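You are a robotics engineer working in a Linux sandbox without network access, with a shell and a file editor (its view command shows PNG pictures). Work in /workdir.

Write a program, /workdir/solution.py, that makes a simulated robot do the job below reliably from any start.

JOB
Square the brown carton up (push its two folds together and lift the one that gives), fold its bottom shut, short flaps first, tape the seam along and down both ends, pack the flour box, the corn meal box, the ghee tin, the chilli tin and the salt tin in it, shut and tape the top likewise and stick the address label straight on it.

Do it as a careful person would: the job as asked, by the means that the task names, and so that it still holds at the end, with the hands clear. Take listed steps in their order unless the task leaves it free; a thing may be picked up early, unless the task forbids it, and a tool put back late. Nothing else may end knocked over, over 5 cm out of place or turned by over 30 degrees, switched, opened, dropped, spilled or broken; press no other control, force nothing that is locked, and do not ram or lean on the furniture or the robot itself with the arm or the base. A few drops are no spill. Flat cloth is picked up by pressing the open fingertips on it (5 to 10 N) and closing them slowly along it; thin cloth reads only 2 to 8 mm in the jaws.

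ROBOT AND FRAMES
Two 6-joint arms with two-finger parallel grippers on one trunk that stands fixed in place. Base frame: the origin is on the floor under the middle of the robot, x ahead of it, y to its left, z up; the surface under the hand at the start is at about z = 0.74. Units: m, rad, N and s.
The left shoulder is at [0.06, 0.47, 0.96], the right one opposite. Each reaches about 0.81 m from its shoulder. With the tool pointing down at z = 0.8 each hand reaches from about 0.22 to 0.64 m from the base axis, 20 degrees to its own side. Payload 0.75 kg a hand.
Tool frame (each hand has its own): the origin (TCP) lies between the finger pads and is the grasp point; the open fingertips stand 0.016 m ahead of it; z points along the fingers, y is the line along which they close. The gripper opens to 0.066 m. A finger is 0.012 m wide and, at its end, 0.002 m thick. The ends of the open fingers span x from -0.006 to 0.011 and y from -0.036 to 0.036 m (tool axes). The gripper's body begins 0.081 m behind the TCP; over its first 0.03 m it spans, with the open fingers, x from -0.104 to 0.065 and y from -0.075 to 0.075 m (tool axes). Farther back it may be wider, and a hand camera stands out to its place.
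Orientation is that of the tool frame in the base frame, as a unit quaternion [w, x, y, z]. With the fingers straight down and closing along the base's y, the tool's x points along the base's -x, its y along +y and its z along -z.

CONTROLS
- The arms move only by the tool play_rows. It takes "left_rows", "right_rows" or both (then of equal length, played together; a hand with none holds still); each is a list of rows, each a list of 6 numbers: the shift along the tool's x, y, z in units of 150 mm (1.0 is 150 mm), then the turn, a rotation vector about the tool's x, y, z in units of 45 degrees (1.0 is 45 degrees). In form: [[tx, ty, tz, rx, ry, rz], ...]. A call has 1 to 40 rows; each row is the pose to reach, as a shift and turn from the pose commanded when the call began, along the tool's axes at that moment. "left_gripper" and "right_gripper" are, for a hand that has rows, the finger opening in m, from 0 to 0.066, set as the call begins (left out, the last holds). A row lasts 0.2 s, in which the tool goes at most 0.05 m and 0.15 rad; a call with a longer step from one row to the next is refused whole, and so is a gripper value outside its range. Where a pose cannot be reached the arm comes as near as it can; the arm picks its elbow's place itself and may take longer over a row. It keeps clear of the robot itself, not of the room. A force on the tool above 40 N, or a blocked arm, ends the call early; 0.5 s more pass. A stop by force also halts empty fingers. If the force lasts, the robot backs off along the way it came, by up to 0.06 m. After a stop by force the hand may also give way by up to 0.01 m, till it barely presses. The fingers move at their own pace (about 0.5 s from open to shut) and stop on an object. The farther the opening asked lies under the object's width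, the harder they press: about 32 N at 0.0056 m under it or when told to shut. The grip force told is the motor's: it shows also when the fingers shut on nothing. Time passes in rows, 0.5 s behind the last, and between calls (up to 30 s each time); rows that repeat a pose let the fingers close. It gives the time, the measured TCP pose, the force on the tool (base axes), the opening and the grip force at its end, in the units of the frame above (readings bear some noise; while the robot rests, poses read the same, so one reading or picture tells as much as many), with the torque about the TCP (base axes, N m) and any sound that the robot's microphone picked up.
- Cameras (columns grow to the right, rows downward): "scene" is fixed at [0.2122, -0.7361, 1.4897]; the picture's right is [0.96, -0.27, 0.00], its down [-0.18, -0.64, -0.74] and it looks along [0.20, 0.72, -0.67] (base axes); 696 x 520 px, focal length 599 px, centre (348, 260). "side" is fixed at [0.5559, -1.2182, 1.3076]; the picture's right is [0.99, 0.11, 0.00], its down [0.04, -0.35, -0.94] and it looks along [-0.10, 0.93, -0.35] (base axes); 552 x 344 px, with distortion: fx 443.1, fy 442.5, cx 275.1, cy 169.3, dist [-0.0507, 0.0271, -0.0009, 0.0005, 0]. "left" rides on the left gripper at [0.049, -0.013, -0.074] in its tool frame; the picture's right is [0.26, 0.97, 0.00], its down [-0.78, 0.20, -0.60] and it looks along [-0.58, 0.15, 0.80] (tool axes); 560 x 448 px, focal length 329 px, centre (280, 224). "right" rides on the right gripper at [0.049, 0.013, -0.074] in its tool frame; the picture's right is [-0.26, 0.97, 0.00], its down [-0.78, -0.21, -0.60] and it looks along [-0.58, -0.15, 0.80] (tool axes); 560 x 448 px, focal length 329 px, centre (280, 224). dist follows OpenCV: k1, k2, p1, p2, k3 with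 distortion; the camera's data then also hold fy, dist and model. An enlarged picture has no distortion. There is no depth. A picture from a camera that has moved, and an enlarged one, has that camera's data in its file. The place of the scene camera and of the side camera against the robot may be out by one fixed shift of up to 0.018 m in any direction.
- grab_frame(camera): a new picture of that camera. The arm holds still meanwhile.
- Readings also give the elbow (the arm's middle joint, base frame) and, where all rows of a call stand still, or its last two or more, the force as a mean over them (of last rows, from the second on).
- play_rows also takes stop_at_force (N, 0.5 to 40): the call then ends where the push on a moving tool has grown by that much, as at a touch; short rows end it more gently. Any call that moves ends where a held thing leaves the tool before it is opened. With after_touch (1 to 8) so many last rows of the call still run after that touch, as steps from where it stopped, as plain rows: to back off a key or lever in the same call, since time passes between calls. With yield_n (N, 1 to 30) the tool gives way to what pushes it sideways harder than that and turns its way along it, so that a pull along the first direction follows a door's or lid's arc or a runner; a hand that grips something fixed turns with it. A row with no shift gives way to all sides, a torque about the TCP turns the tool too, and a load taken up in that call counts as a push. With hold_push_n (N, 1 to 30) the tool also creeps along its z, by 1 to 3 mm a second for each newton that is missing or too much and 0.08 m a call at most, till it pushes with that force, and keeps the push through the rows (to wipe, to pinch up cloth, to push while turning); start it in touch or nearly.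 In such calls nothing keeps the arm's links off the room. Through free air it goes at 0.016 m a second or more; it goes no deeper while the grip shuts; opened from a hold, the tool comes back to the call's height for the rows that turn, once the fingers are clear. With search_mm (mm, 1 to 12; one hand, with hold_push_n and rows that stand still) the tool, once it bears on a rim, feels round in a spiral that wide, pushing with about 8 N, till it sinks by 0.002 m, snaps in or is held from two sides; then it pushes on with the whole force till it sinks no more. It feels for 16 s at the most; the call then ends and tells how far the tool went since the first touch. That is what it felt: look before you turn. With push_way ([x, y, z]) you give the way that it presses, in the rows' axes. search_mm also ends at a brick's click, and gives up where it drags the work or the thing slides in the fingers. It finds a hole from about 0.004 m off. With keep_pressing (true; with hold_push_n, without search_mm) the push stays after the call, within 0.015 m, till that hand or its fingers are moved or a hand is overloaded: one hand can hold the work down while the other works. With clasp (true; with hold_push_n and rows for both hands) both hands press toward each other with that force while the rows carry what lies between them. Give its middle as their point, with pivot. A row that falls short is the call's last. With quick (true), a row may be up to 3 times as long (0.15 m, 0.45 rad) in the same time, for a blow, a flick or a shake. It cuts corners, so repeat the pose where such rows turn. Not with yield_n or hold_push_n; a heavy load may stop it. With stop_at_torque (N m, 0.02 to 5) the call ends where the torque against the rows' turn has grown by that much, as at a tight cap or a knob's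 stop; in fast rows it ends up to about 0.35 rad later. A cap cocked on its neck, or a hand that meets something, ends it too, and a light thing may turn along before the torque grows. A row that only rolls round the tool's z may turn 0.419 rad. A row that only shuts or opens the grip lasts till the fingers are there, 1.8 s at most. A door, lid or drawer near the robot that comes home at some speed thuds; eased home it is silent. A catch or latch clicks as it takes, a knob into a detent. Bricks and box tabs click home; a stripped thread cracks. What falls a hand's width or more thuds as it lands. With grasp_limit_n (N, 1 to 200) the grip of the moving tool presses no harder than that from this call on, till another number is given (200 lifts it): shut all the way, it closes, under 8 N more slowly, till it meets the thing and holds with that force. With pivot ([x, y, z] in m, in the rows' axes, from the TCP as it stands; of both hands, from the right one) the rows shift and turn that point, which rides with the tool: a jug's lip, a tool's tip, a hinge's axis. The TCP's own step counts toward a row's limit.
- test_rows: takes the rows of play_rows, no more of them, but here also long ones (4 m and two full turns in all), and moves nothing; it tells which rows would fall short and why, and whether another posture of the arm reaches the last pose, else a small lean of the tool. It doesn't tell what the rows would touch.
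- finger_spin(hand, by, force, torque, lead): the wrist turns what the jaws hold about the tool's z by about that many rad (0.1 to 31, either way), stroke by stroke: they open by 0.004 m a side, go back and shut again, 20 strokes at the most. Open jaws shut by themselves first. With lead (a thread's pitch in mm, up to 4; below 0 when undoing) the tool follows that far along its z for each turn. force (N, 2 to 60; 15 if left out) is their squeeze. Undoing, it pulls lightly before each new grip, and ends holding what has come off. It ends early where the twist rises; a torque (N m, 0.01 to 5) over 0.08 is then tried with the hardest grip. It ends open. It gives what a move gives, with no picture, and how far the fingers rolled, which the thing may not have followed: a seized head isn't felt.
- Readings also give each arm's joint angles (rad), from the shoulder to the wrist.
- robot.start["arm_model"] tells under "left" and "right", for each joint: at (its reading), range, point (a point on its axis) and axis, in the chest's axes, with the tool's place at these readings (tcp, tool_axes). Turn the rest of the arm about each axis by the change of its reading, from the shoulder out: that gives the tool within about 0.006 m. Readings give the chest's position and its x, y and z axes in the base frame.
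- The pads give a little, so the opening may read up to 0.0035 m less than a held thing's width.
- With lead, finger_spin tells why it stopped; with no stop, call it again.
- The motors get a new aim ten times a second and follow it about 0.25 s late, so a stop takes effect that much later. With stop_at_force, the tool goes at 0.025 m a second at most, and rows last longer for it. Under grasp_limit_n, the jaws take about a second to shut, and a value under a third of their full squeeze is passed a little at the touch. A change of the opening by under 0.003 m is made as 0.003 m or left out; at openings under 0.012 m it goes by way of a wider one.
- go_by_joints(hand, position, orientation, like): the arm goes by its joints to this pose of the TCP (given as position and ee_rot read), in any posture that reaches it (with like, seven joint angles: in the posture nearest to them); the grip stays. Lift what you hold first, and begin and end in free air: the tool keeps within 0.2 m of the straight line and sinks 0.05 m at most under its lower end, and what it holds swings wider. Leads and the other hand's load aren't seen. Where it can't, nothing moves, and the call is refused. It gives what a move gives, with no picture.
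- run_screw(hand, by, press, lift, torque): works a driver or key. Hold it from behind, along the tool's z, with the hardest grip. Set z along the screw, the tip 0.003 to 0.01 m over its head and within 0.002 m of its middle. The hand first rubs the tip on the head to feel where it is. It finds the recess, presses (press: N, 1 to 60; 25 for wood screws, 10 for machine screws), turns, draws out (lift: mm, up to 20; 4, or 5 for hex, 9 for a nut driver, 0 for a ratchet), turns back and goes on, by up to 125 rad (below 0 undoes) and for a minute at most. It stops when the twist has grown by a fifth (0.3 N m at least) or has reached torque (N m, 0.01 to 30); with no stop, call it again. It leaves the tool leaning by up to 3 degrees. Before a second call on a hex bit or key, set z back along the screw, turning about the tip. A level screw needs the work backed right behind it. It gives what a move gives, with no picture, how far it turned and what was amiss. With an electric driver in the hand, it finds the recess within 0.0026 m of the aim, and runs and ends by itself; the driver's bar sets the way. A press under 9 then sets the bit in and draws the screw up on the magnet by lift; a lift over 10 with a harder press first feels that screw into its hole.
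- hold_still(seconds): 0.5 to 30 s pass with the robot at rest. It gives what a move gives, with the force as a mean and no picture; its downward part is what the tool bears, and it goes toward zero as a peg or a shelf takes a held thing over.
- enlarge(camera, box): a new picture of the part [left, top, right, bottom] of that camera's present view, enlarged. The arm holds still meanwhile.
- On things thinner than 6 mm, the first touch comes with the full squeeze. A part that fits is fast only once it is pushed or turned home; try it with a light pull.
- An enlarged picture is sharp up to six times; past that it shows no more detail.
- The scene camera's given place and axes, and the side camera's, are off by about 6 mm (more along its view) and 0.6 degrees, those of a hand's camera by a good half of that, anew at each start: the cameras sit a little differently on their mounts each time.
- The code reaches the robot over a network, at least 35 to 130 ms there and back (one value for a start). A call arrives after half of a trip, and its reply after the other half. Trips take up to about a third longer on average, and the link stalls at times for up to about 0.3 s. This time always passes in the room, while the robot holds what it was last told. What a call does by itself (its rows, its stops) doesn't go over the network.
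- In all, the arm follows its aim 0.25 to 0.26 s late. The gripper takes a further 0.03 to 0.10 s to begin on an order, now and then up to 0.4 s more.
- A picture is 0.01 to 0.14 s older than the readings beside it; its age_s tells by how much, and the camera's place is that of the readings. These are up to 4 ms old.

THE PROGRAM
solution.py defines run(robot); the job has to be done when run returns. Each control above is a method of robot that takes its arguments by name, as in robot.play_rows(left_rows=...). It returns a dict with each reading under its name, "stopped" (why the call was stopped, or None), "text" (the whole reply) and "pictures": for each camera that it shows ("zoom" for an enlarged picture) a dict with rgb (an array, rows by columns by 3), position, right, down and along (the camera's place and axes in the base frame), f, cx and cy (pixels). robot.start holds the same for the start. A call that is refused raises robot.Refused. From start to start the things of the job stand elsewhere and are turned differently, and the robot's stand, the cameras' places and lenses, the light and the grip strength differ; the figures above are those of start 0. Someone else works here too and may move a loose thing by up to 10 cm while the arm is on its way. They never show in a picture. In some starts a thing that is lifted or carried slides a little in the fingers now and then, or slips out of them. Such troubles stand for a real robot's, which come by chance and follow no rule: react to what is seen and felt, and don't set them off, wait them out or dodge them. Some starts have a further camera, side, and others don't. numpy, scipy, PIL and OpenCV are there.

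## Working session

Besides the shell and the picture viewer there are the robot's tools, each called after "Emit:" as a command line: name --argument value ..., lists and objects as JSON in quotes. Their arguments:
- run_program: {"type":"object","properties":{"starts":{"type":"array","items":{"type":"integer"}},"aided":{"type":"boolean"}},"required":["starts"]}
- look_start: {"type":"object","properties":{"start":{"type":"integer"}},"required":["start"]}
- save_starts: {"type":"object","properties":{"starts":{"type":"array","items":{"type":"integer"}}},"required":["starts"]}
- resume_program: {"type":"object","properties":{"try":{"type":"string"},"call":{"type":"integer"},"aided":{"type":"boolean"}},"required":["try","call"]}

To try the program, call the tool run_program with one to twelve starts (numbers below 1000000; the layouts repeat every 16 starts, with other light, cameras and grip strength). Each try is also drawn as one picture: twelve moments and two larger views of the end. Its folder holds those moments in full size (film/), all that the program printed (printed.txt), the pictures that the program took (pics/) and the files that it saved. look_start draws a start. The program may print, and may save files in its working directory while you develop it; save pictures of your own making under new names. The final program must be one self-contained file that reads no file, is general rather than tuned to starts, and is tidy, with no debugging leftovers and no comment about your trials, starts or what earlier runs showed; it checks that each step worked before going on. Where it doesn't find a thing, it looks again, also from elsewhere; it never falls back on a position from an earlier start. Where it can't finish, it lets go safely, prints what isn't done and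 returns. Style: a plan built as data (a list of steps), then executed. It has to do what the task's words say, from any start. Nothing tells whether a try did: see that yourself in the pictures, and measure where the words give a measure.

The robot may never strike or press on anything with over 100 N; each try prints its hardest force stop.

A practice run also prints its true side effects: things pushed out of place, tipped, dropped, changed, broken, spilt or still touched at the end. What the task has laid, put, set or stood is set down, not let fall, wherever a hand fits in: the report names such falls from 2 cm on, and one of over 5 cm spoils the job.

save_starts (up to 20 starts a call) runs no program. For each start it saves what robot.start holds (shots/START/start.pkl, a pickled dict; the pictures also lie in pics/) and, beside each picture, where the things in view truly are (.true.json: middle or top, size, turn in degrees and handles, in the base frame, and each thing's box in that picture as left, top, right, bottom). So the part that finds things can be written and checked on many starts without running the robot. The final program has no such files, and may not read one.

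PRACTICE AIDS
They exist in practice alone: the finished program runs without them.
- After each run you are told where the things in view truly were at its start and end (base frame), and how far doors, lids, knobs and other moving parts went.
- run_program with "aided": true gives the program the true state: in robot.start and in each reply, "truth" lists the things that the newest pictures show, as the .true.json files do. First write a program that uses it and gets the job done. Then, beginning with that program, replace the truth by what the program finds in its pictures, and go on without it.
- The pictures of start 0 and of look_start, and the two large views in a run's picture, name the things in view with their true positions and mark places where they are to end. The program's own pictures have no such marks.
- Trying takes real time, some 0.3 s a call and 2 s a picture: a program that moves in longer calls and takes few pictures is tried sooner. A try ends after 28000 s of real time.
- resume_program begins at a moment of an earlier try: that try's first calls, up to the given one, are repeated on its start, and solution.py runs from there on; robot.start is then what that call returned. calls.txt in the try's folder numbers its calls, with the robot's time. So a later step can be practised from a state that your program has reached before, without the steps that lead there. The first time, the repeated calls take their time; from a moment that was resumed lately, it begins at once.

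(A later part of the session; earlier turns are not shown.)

View /tmp/m0.png

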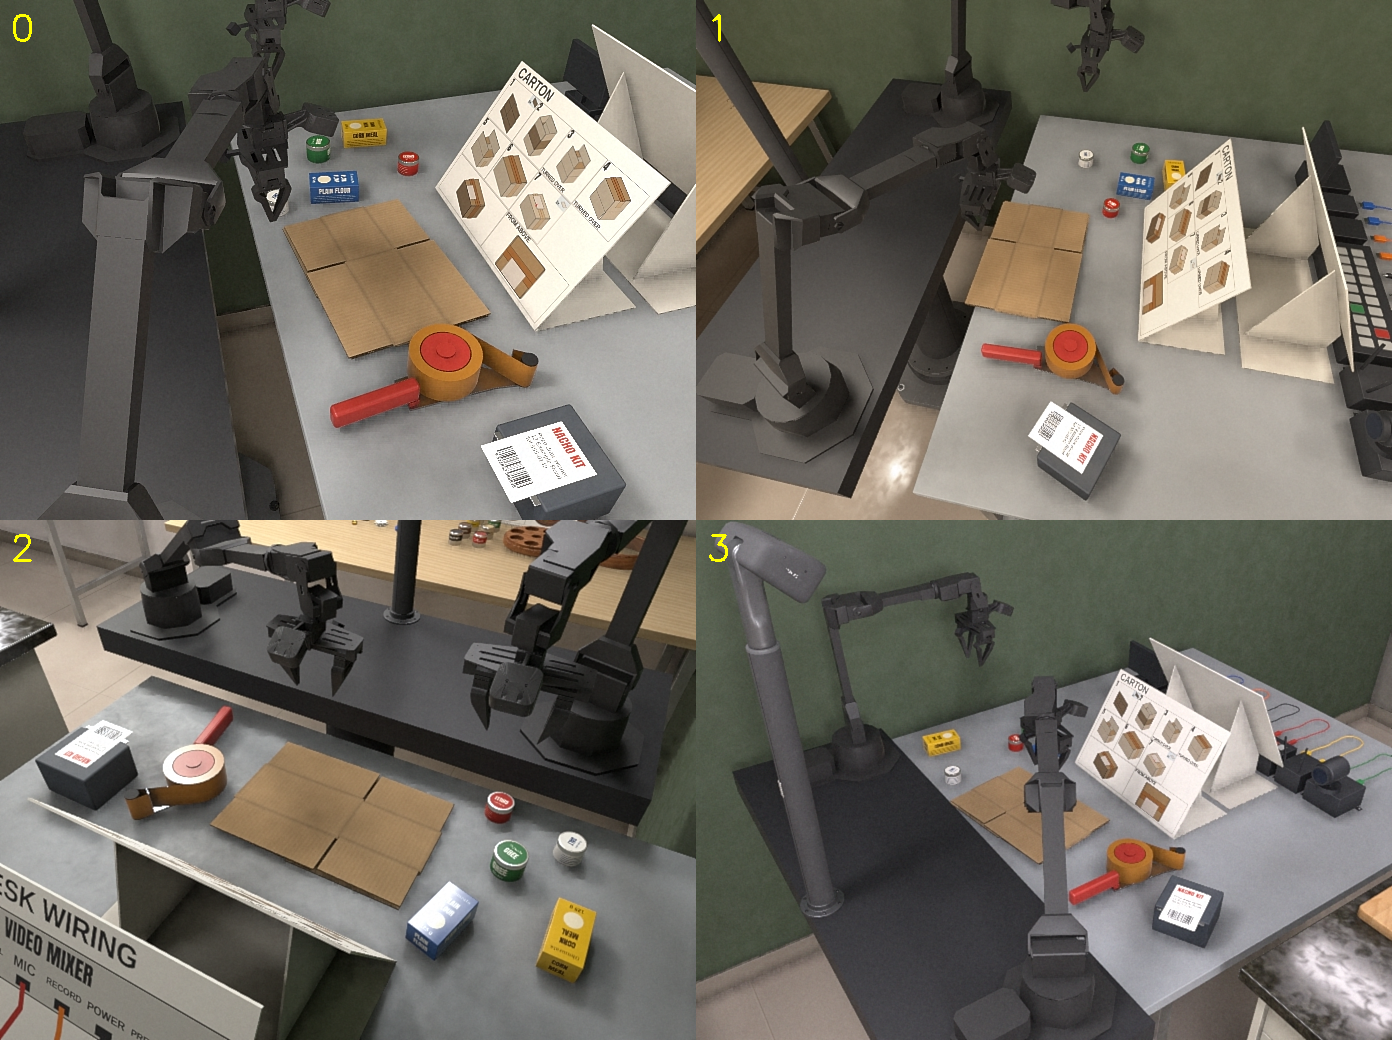

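View /tmp/m1.png

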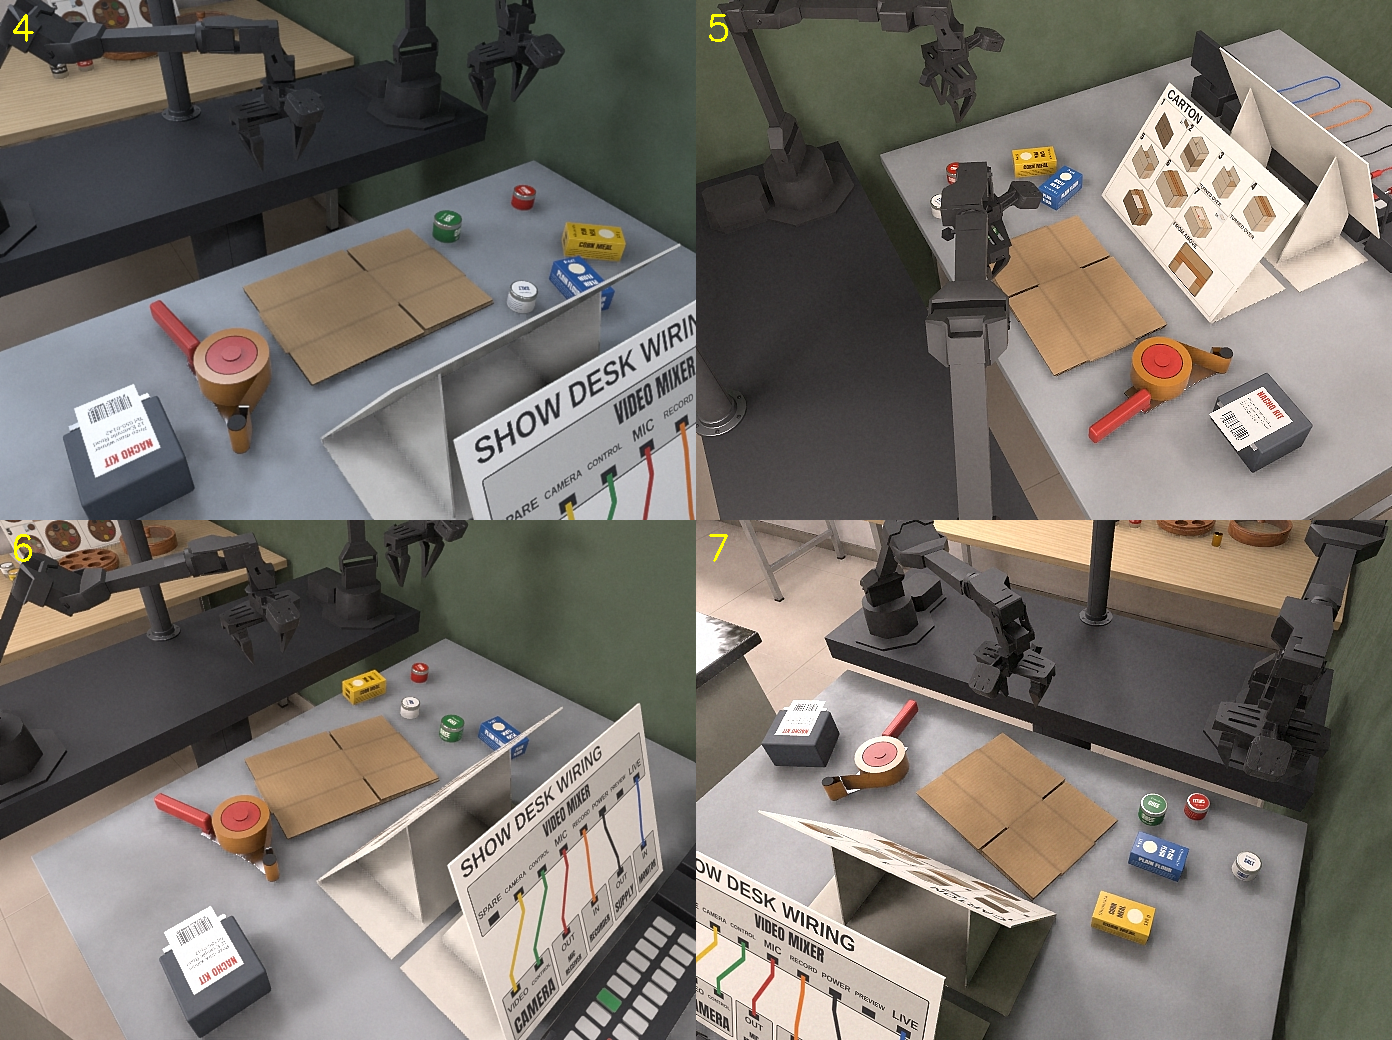

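View /tmp/m2.png

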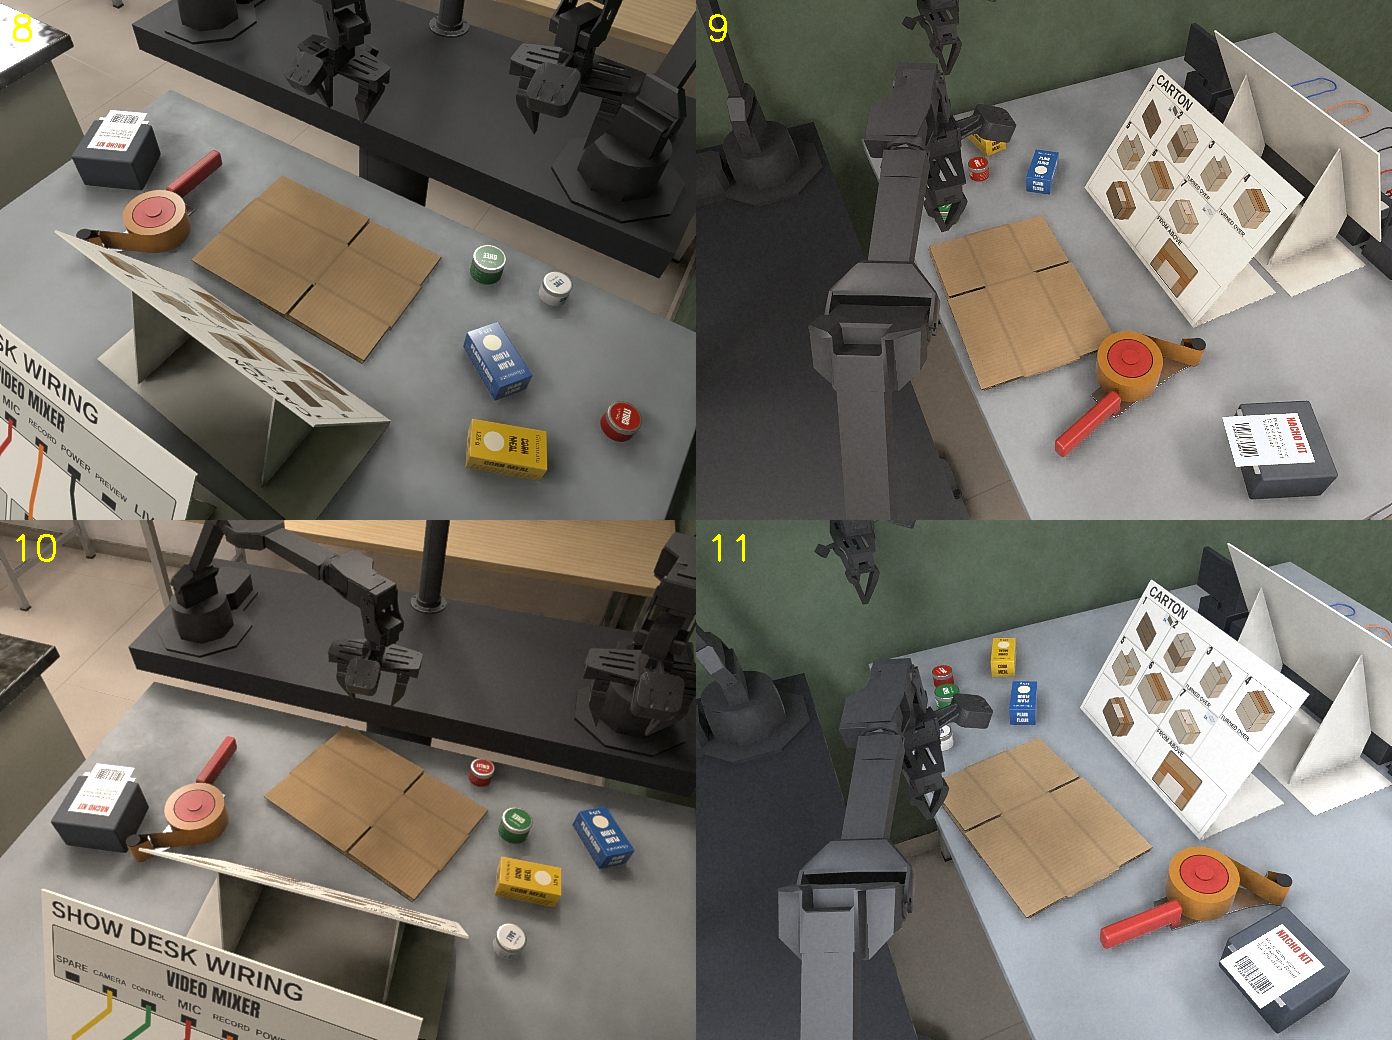

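View /tmp/m3.png

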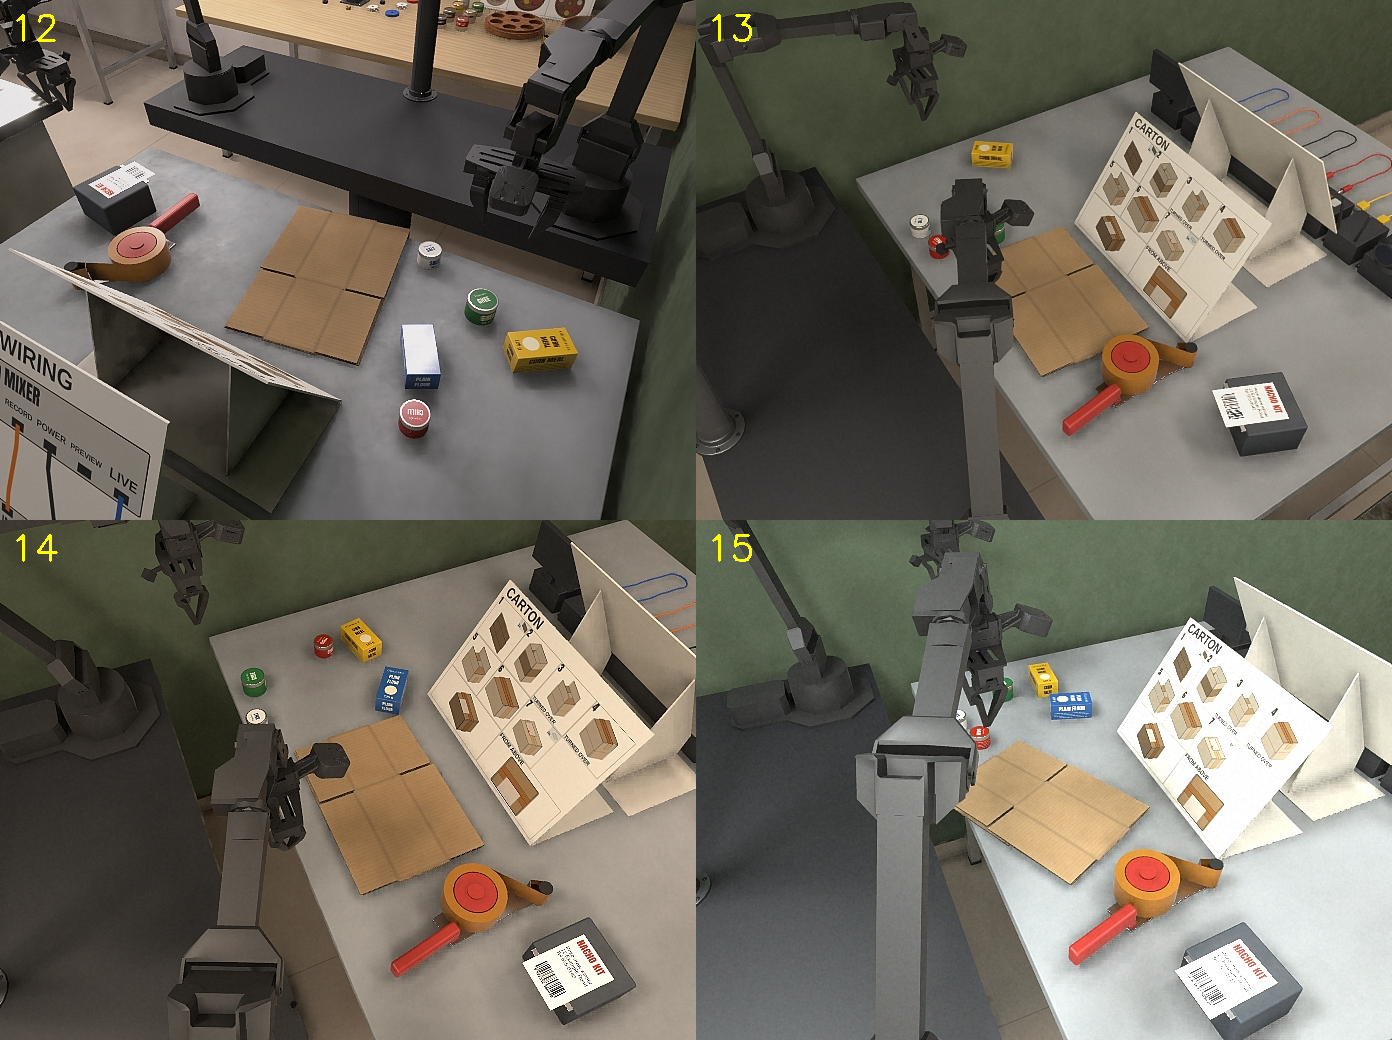

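```bash
cd /workdir; cat > solution.py <<'EOF'
import numpy as np, json
def run(robot):
    r = robot.enlarge(camera="scene", box=[420, 50, 690, 330])
    print(r["text"]); print(r.keys())
    print({k:v for k,v in r["pictures"]["zoom"].items() if k!='rgb'}, r["pictures"]["zoom"]["rgb"].shape)
    r = robot.enlarge(camera="scene", box=[320, 300, 560, 450])
    r = robot.enlarge(camera="scene", box=[460, 390, 650, 520])
    r = robot.enlarge(camera="scene", box=[270, 190, 500, 370])
    r = robot.enlarge(camera="side", box=[200, 160, 360, 300])
    r = robot.play_rows(left_rows=[[0,0,-0.1,0,0,0]], right_rows=[[0,0,-0.1,0,0,0]])
    print(r["text"]); print(r.keys(), r["pictures"].keys())
    print(r.get("truth"))
    r = robot.test_rows(left_rows=[[0,0,-0.1,0,0,0],[-5,0,0,0,0,0]])
    print(r)
    print([a for a in dir(robot) if not a.startswith('_')])
EOF
for i in 2 3 12 14; do python3 -c "
import json,glob
seen=set()
for f in glob.glob('shots/$i/pics/*.true.json'):
    for t in json.load(open(f))['things']:
        if t['name'] not in seen and ('gun' in t['name'] or 'feeder' in t['name'] or $i==12):
            seen.add(t['name']); print($i,t)
"; done; python3 -c "
import json,glob
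print(set(t['name'] for f in glob.glob('shots/*/pics/*.true.json') for t in json.load(open(f))['things']))"
```

```text
2 {'name': 'red tape gun', 'centre': [0.384, -0.151, 0.769], 'size': [0.307, 0.125, 0.058], 'yaw': 10.0, 'tilt': 0, 'foot_top_z': [0.74, 0.798], 'handles': [[0.295, -0.184, 0.769]], 'box': [264, 222, 405, 293]}
3 {'name': 'red tape gun', 'centre': [0.424, -0.199, 0.769], 'size': [0.307, 0.125, 0.058], 'yaw': 0.0, 'tilt': 0, 'foot_top_z': [0.74, 0.798], 'handles': [[0.331, -0.216, 0.769]], 'box': [179, 198, 319, 266]}
12 {'name': 'brown carton', 'centre': [0.478, 0.088, 0.742], 'size': [0.21, 0.101, 0.004], 'yaw': -170.0, 'tilt': 0, 'foot_top_z': [0.74, 0.743]}
12 {'name': 'flour box', 'centre': [0.501, 0.315, 0.761], 'size': [0.054, 0.1, 0.042], 'yaw': -61.0, 'tilt': 0, 'foot_top_z': [0.74, 0.782], 'box': [259, 158, 271, 178]}
12 {'name': 'brown carton inside', 'top': [0.47, 0.132, 0.818], 'size': [0.198, 0.138], 'yaw': -170.0}
12 {'name': 'corn meal box', 'centre': [0.394, 0.485, 0.761], 'size': [0.054, 0.1, 0.042], 'yaw': 35.0, 'tilt': 0, 'foot_top_z': [0.74, 0.782], 'box': [204, 153, 231, 168]}
12 {'name': 'ghee tin', 'centre': [0.35, 0.37, 0.761], 'size': [0.054, 0.054, 0.042], 'yaw': 138.0, 'tilt': 0, 'foot_top_z': [0.74, 0.782], 'box': [212, 163, 226, 178]}
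12 {'name': 'chilli tin', 'centre': [0.609, 0.354, 0.758], 'size': [0.046, 0.046, 0.036], 'yaw': -66.0, 'tilt': 0, 'foot_top_z': [0.74, 0.776], 'box': [272, 156, 283, 168]}
12 {'name': 'salt tin', 'centre': [0.268, 0.235, 0.758], 'size': [0.046, 0.046, 0.036], 'yaw': 142.0, 'tilt': 0, 'foot_top_z': [0.74, 0.776], 'box': [206, 180, 219, 194]}
12 {'name': 'address label', 'centre': [0.428, -0.421, 0.815], 'size': [0.076, 0.114, 0.0], 'yaw': -100.0, 'tilt': 0, 'foot_top_z': [0.814, 0.816], 'box': [342, 232, 396, 253]}
12 {'name': 'label feeder', 'centre': [0.454, -0.425, 0.777], 'size': [0.12, 0.118, 0.075], 'yaw': -100.0, 'tilt': 0, 'foot_top_z': [0.74, 0.815], 'box': [348, 227, 410, 281]}
12 {'name': 'brown carton front bottom flap', 'centre': [0.462, 0.175, 0.742], 'handles': [[0.49, 0.211, 0.742]], 'moves': 'turns', 'axis': [0.98, 0.18, 0.0], 'pivot': [0.469, 0.138, 0.742], 'now': 0.0, 'shut_open': [90.0, 0.0]}
12 {'name': 'brown carton left bottom flap', 'centre': [0.492, 0.177, 0.748], 'handles': [[0.463, 0.202, 0.749]], 'moves': 'turns', 'axis': [-0.98, -0.18, 0.03], 'pivot': [0.499, 0.139, 0.748], 'now': 0.0, 'shut_open': [90.0, 0.0], 'box': [258, 176, 294, 190]}
12 {'name': 'brown carton back bottom flap', 'centre': [0.314, 0.149, 0.751], 'handles': [[0.276, 0.172, 0.751]], 'moves': 'turns', 'axis': [-0.98, -0.18, 0.0], 'pivot': [0.321, 0.111, 0.751], 'now': 0.0, 'shut_open': [90.0, 0.0], 'box': [213, 186, 263, 204]}
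12 {'name': 'brown carton left wall', 'centre': [0.508, 0.093, 0.748], 'moves': 'turns', 'axis': [-0.18, 0.98, 0.0], 'pivot': [0.434, 0.08, 0.749], 'now': 2.0, 'shut_open': [90.0, 0.0], 'box': [266, 182, 313, 199]}
12 {'name': 'red tape gun', 'centre': [0.515, -0.269, 0.769], 'size': [0.307, 0.125, 0.058], 'yaw': -1.0, 'tilt': 0, 'foot_top_z': [0.74, 0.798], 'handles': [[0.422, -0.284, 0.769]], 'box': [314, 206, 406, 247]}
12 {'name': 'brown carton back wall', 'centre': [0.33, 0.061, 0.751], 'moves': 'turns', 'axis': [-0.18, 0.98, 0.0], 'pivot': [0.227, 0.042, 0.749], 'now': 178.0, 'shut_open': [90.0, 0.0], 'box': [222, 190, 283, 216]}
14 {'name': 'red tape gun', 'centre': [0.534, -0.151, 0.769], 'size': [0.307, 0.125, 0.058], 'yaw': 10.0, 'tilt': 0, 'foot_top_z': [0.74, 0.798], 'handles': [[0.445, -0.184, 0.769]], 'box': [288, 214, 390, 259]}
{'salt tin', 'label feeder', 'red tape gun', 'brown carton left wall', 'brown carton front top flap', 'brown carton right top flap', 'brown carton right bottom flap', 'brown carton back top flap', 'corn meal box', 'brown carton', 'brown carton inside', 'ghee tin', 'brown carton front bottom flap', 'brown carton left top flap', 'brown carton left bottom flap', 'address label', 'brown carton back bottom flap', 'flour box', 'brown carton right wall', 'chilli tin', 'brown carton back wall'}
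```

Emit:
run_program --starts '[0]' --aided true

```text
start 0: the program ran to its end; ended at 1 s after 7 calls; force stops 0; side effects: none; picture: runs/002_start0/film.png
truly, at the start (base frame, m): brown carton middle [0.462, 0.106, 0.742], turned -84.0 degrees; flour box middle [0.452, 0.278, 0.761], turned -101.0 degrees; brown carton inside top [0.418, 0.102, 0.818], turned -84.0 degrees; corn meal box middle [0.575, 0.474, 0.761], turned -98.0 degrees; ghee tin middle [0.455, 0.432, 0.761], turned 67.0 degrees; chilli tin middle [0.633, 0.324, 0.758], turned 168.0 degrees; salt tin middle [0.328, 0.259, 0.758], turned -134.0 degrees; address label middle [0.528, -0.42, 0.815], turned -88.0 degrees; brown carton back bottom flap middle [0.39, -0.052, 0.751], turned to 0.0 degrees (shut 90.0, open 0.0); brown carton front bottom flap middle [0.374, 0.097, 0.742], turned to 0.0 degrees (shut 90.0, open 0.0); brown carton left bottom flap middle [0.375, 0.127, 0.748], turned to 0.0 degrees (shut 90.0, open 0.0); brown carton right bottom flap middle [0.397, -0.082, 0.744], turned to -0.0 degrees (shut 90.0, open 0.0); brown carton back wall middle [0.478, -0.043, 0.751], turned to 178.0 degrees (shut 90.0, open 0.0); brown carton left wall middle [0.459, 0.136, 0.748], turned to 2.0 degrees (shut 90.0, open 0.0); brown carton back top flap middle [0.567, -0.033, 0.751], turned to 0.0 degrees (shut 90.0, open 0.0); brown carton front top flap middle [0.551, 0.116, 0.742], turned to 0.0 degrees (shut 90.0, open 0.0)
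truly, at the end (base frame, m): brown carton middle [0.462, 0.106, 0.742], turned -84.0 degrees; flour box middle [0.452, 0.278, 0.761], turned -101.0 degrees; brown carton inside top [0.418, 0.102, 0.818], turned -84.0 degrees; corn meal box middle [0.575, 0.474, 0.761], turned -98.0 degrees; ghee tin middle [0.455, 0.432, 0.761], turned 67.0 degrees; chilli tin middle [0.633, 0.324, 0.758], turned 168.0 degrees; salt tin middle [0.328, 0.259, 0.758], turned -134.0 degrees; address label middle [0.528, -0.42, 0.815], turned -88.0 degrees; brown carton back bottom flap middle [0.39, -0.052, 0.751], turned to 0.0 degrees (shut 90.0, open 0.0); brown carton front bottom flap middle [0.374, 0.097, 0.742], turned to 0.0 degrees (shut 90.0, open 0.0); brown carton left bottom flap middle [0.375, 0.127, 0.748], turned to 0.0 degrees (shut 90.0, open 0.0); brown carton right bottom flap middle [0.397, -0.082, 0.744], turned to -0.0 degrees (shut 90.0, open 0.0); brown carton back wall middle [0.478, -0.043, 0.751], turned to 178.0 degrees (shut 90.0, open 0.0); brown carton left wall middle [0.459, 0.136, 0.748], turned to 2.0 degrees (shut 90.0, open 0.0); brown carton back top flap middle [0.567, -0.033, 0.751], turned to 0.0 degrees (shut 90.0, open 0.0); brown carton front top flap middle [0.551, 0.116, 0.742], turned to 0.0 degrees (shut 90.0, open 0.0)
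truly, parts that move: brown carton back bottom flap turns from 90 (shut) to 0 (open) degrees: 0 at the start, 0 to 0 on the way, 0 at the end; brown carton front bottom flap turns from 90 (shut) to 0 (open) degrees: 0 at the start, 0 to 0 on the way, 0 at the end; brown carton left bottom flap turns from 90 (shut) to 0 (open) degrees: 0 at the start, 0 to 0 on the way, 0 at the end; brown carton right bottom flap turns from 90 (shut) to 0 (open) degrees: -0 at the start, -0 to -0 on the way, -0 at the end; brown carton back wall turns from 90 (shut) to 0 (open) degrees: 178 at the start, 178 to 178 on the way, 178 at the end; brown carton left wall turns from 90 (shut) to 0 (open) degrees: 2 at the start, 2 to 2 on the way, 2 at the end; brown carton back top flap turns from 90 (shut) to 0 (open) degrees: 0 at the start, 0 to 0 on the way, 0 at the end; brown carton front top flap turns from 90 (shut) to 0 (open) degrees: 0 at the start, 0 to 0 on the way, 0 at the end
.0}, {'name': 'corn meal box', 'centre': [0.575, 0.474, 0.761], 'size': [0.054, 0.1, 0.042], 'yaw': -98.0, 'tilt': 0, 'foot_top_z': [0.74, 0.782]}, {'name': 'ghee tin', 'centre': [0.455, 0.432, 0.761], 'size': [0.054, 0.054, 0.042], 'yaw': 67.0, 'tilt': 0, 'foot_top_z': [0.74, 0.782]}, {'name': 'chilli tin', 'centre': [0.633, 0.324, 0.758], 'size': [0.046, 0.046, 0.036], 'yaw': 168.0, 'tilt': 0, 'foot_top_z': [0.74, 0.776]}, {'name': 'salt tin', 'centre': [0.328, 0.259, 0.758], 'size': [0.046, 0.046, 0.036], 'yaw': -134.0, 'tilt': 0, 'foot_top_z': [0.74, 0.776]}, {'name': 'address label', 'centre': [0.528, -0.42, 0.815], 'size': [0.076, 0.114, 0.0], 'yaw': -88.0, 'tilt': 0, 'foot_top_z': [0.814, 0.816]}, {'name': 'brown carton back bottom flap', 'centre': [0.39, -0.052, 0.751], 'handles': [[0.364, -0.089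, 0.751]], 'moves': 'turns', 'axis': [0.11, -0.99, 0.0], 'pivot': [0.428, -0.048, 0.751], 'now': 0.0, 'shut_open': [90.0, 0.0]}, {'name': 'brown carton front bottom flap', 'centre': [0.374, 0.097, 0.742], 'handles': [[0.341, 0.127, 0.742]], 'moves': 'turns', 'axis': [-0.11, 0.99, 0.0], 'pivot': [0.412, 0.101, 0.742], 'now': 0.0, 'shut_open': [90.0, 0.0]}, {'name': 'brown carton left bottom flap', 'centre': [0.375, 0.127, 0.748], 'handles': [[0.348, 0.1, 0.749]], 'moves': 'turns', 'axis': [0.11, -0.99, 0.03], 'pivot': [0.413, 0.131, 0.748], 'now': 0.0, 'shut_open': [90.0, 0.0]}, {'name': 'brown carton right bottom flap', 'centre': [0.397, -0.082, 0.744], 'handles': [[0.365, -0.061, 0.744]], 'moves': 'turns', 'axis': [-0.11, 0.99, -0.03], 'pivot': [0.435, -0.078, 0.744], 'now': -0.0, 'shut_open': [90.0, 0.0]}, {'name': 'brown carton back wall', 'centre': [0.478, -0.043, 0.751], 'moves': 'turns', 'axis': [-0.99, -0.11, 0.0], 'pivot': [0.49, -0.147, 0.749], 'now': 178.0, 'shut_open': [90.0, 0.0]}, {'name': 'brown carton left wall', 'centre': [0.459, 0.136, 0.748], 'moves': 'turns', 'axis': [-0.99, -0.11, 0.0], 'pivot': [0.467, 0.062, 0.749], 'now': 2.0, 'shut_open': [90.0, 0.0]}, {'name': 'brown carton back top flap', 'centre': [0.567, -0.033, 0.751], 'handles': [[0.596, -0.03, 0.751]], 'moves': 'turns', 'axis': [-0.11, 0.99, 0.0], 'pivot': [0.529, -0.037, 0.751], 'now': 0.0, 'shut_open': [90.0, 0.0]}, {'name': 'brown carton front top flap', 'centre': [0.551, 0.116, 0.742], 'handles': [[0.58, 0.119, 0.742]], 'moves': 'turns', 'axis': [0.11, -0.99, 0.0], 'pivot': [0.513, 0.112, 0.742], 'now': 0.0, 'shut_open': [90.0, 0.0]}], 'pictures': {}}
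['Refused', 'start']
```

```bash
cd /workdir; ls -R runs | head -60; cut -c1-600 runs/002_start0/printed.txt; cat runs/002_start0/calls.txt
```

```text
runs:
002_start0

runs/002_start0:
calls.txt
film
film.png
pics
printed.txt
solution.py

runs/002_start0/film:
00_0s.png
01_0s.png
02_0s.png
03_0s.png
04_0s.png
05_0s.png
06_1s.png
07_1s.png
08_1s.png
09_1s.png
10_1s.png
11_1s.png

runs/002_start0/pics:
000_left.json
000_left.png
000_right.json
000_right.png
000_scene.json
000_scene.png
000_side.json
000_side.png
001_zoom.json
001_zoom.png
002_zoom.json
002_zoom.png
003_zoom.json
003_zoom.png
004_zoom.json
004_zoom.png
005_zoom.json
005_zoom.png
1.86 times; it has an f, cx and cy of its own
dict_keys(['stopped', 'text', '1.86 times; it has an f, cx and cy of its own', 'truth', 'pictures'])
{'position': array([ 0.2122, -0.7361,  1.4897]), 'right': array([ 0.9636, -0.2675,  0.    ]), 'down': array([-0.1787, -0.6438, -0.744 ]), 'along': array([ 0.199 ,  0.7169, -0.6682]), 'f': 1112.4, 'cx': 49.7, 'cy': 390.0, 'age_s': 0.135} (520, 696, 3)
clock: 1.2
left_position: [0.3396, 0.2976, 1.0271]
left_ee_rot: [-0.011, 0.001, 1.0, 0.004]
left_contact_force: [-1.6, 2.0, -5.3]
left_torque: [-0.03, -0.28, -0.02]
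left_finger_gap: 0.0659
left_gripper_force: 0.0
left_joint angles: [0.552, -0.08, 0.0, 1.775, 0.003, 1.47, 0.546]
left_elbow: [0.0902, 0.452, 1.2639]
right_position: [0.2872, 0.0141, 0.9604]
right_ee_rot: [-0.004, -0.001, 1.0, -0.009]
right_contact_force: [-3.3, -8.9, -5.4]
right_torque: [0.36, -0.01, 0.0]
right_finger_gap: 0.0659
right_gripper_force: 0.1
right_joint angles: [1.131, 0.698, 0.0, 0.843, 0.002, 1.62, 1.127]
right_elbow: [0.161, -0.254, 1.1508]
left joints allow a turn about the tool's z of: [3.491, -2.443]
right joints allow a turn about the tool's z of: [1.92, -4.189]
chest position: [0.0, -0.0, 0.9602]
chest axes: [[1.0, 0.0, 0.0], [0.0, 1.0, 0.0], [0.0, 0.0, 1.0]]
dict_keys(['stopped', 'text', 'clock', 'left_position', 'left_ee_rot', 'left_contact_force', 'left_torque', 'left_finger_gap', 'left_gripper_force', 'left_joint angles', 'left_elbow', 'right_position', 'right_ee_rot', 'right_contact_force', 'right_torque', 'right_finger_gap', 'right_gripper_force', 'right_joint angles', 'right_elbow', "left joints allow a turn about the tool's z of", "right joints allow a turn about the tool's z of", 'chest position', 'chest axes', 'truth', 'pictures']) dict_keys([])
[{'name': 'brown carton', 'centre': [0.462, 0.106, 0.742], 'size': [0.21, 0.101, 0.004], 'yaw': -84.0, 'tilt': 0, 'foot_top_z': [0.74, 0.743]}, {'name': 'flour box', 'centre': [0.452, 0.278, 0.761], 'size': [0.054, 0.1, 0.042], 'yaw': -101.0, 'tilt': 0, 'foot_top_z': [0.74, 0.782]}, {'name': 'brown carton inside', 'top': [0.418, 0.102, 0.818], 'size': [0.198, 0.138], 'yaw': -84.0}, {'name': 'corn meal box', 'centre': [0.575, 0.474, 0.761], 'size': [0.054, 0.1, 0.042], 'yaw': -98.0, 'tilt': 0, 'foot_top_z': [0.74, 0.782]}, {'name': 'ghee tin', 'centre': [0.455, 0.432, 0.761], 'size': [0.054, 0.
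{'stopped': None, 'text': 'left hand would fall short: row 2 (row 2: the arm is stretched; short by 0.523 m and 0.0 rad; no clear posture reaches the last pose from here)', 'left hand would fall short': 'row 2 (row 2: the arm is stretched; short by 0.523 m and 0.0 rad; no clear posture reaches the last pose from here)', 'truth': [{'name': 'brown carton', 'centre': [0.462, 0.106, 0.742], 'size': [0.21, 0.101, 0.004], 'yaw': -84.0, 'tilt': 0, 'foot_top_z': [0.74, 0.743]}, {'name': 'flour box', 'centre': [0.452, 0.278, 0.761], 'size': [0.054, 0.1, 0.042], 'yaw': -101.0, 'tilt': 0, 'foot_top_z': [
['Refused', 'start']
1 0.1 s enlarge
2 0.1 s enlarge
3 0.2 s enlarge
4 0.3 s enlarge
5 0.3 s enlarge
6 1.2 s play_rows
7 1.3 s test_rows
```

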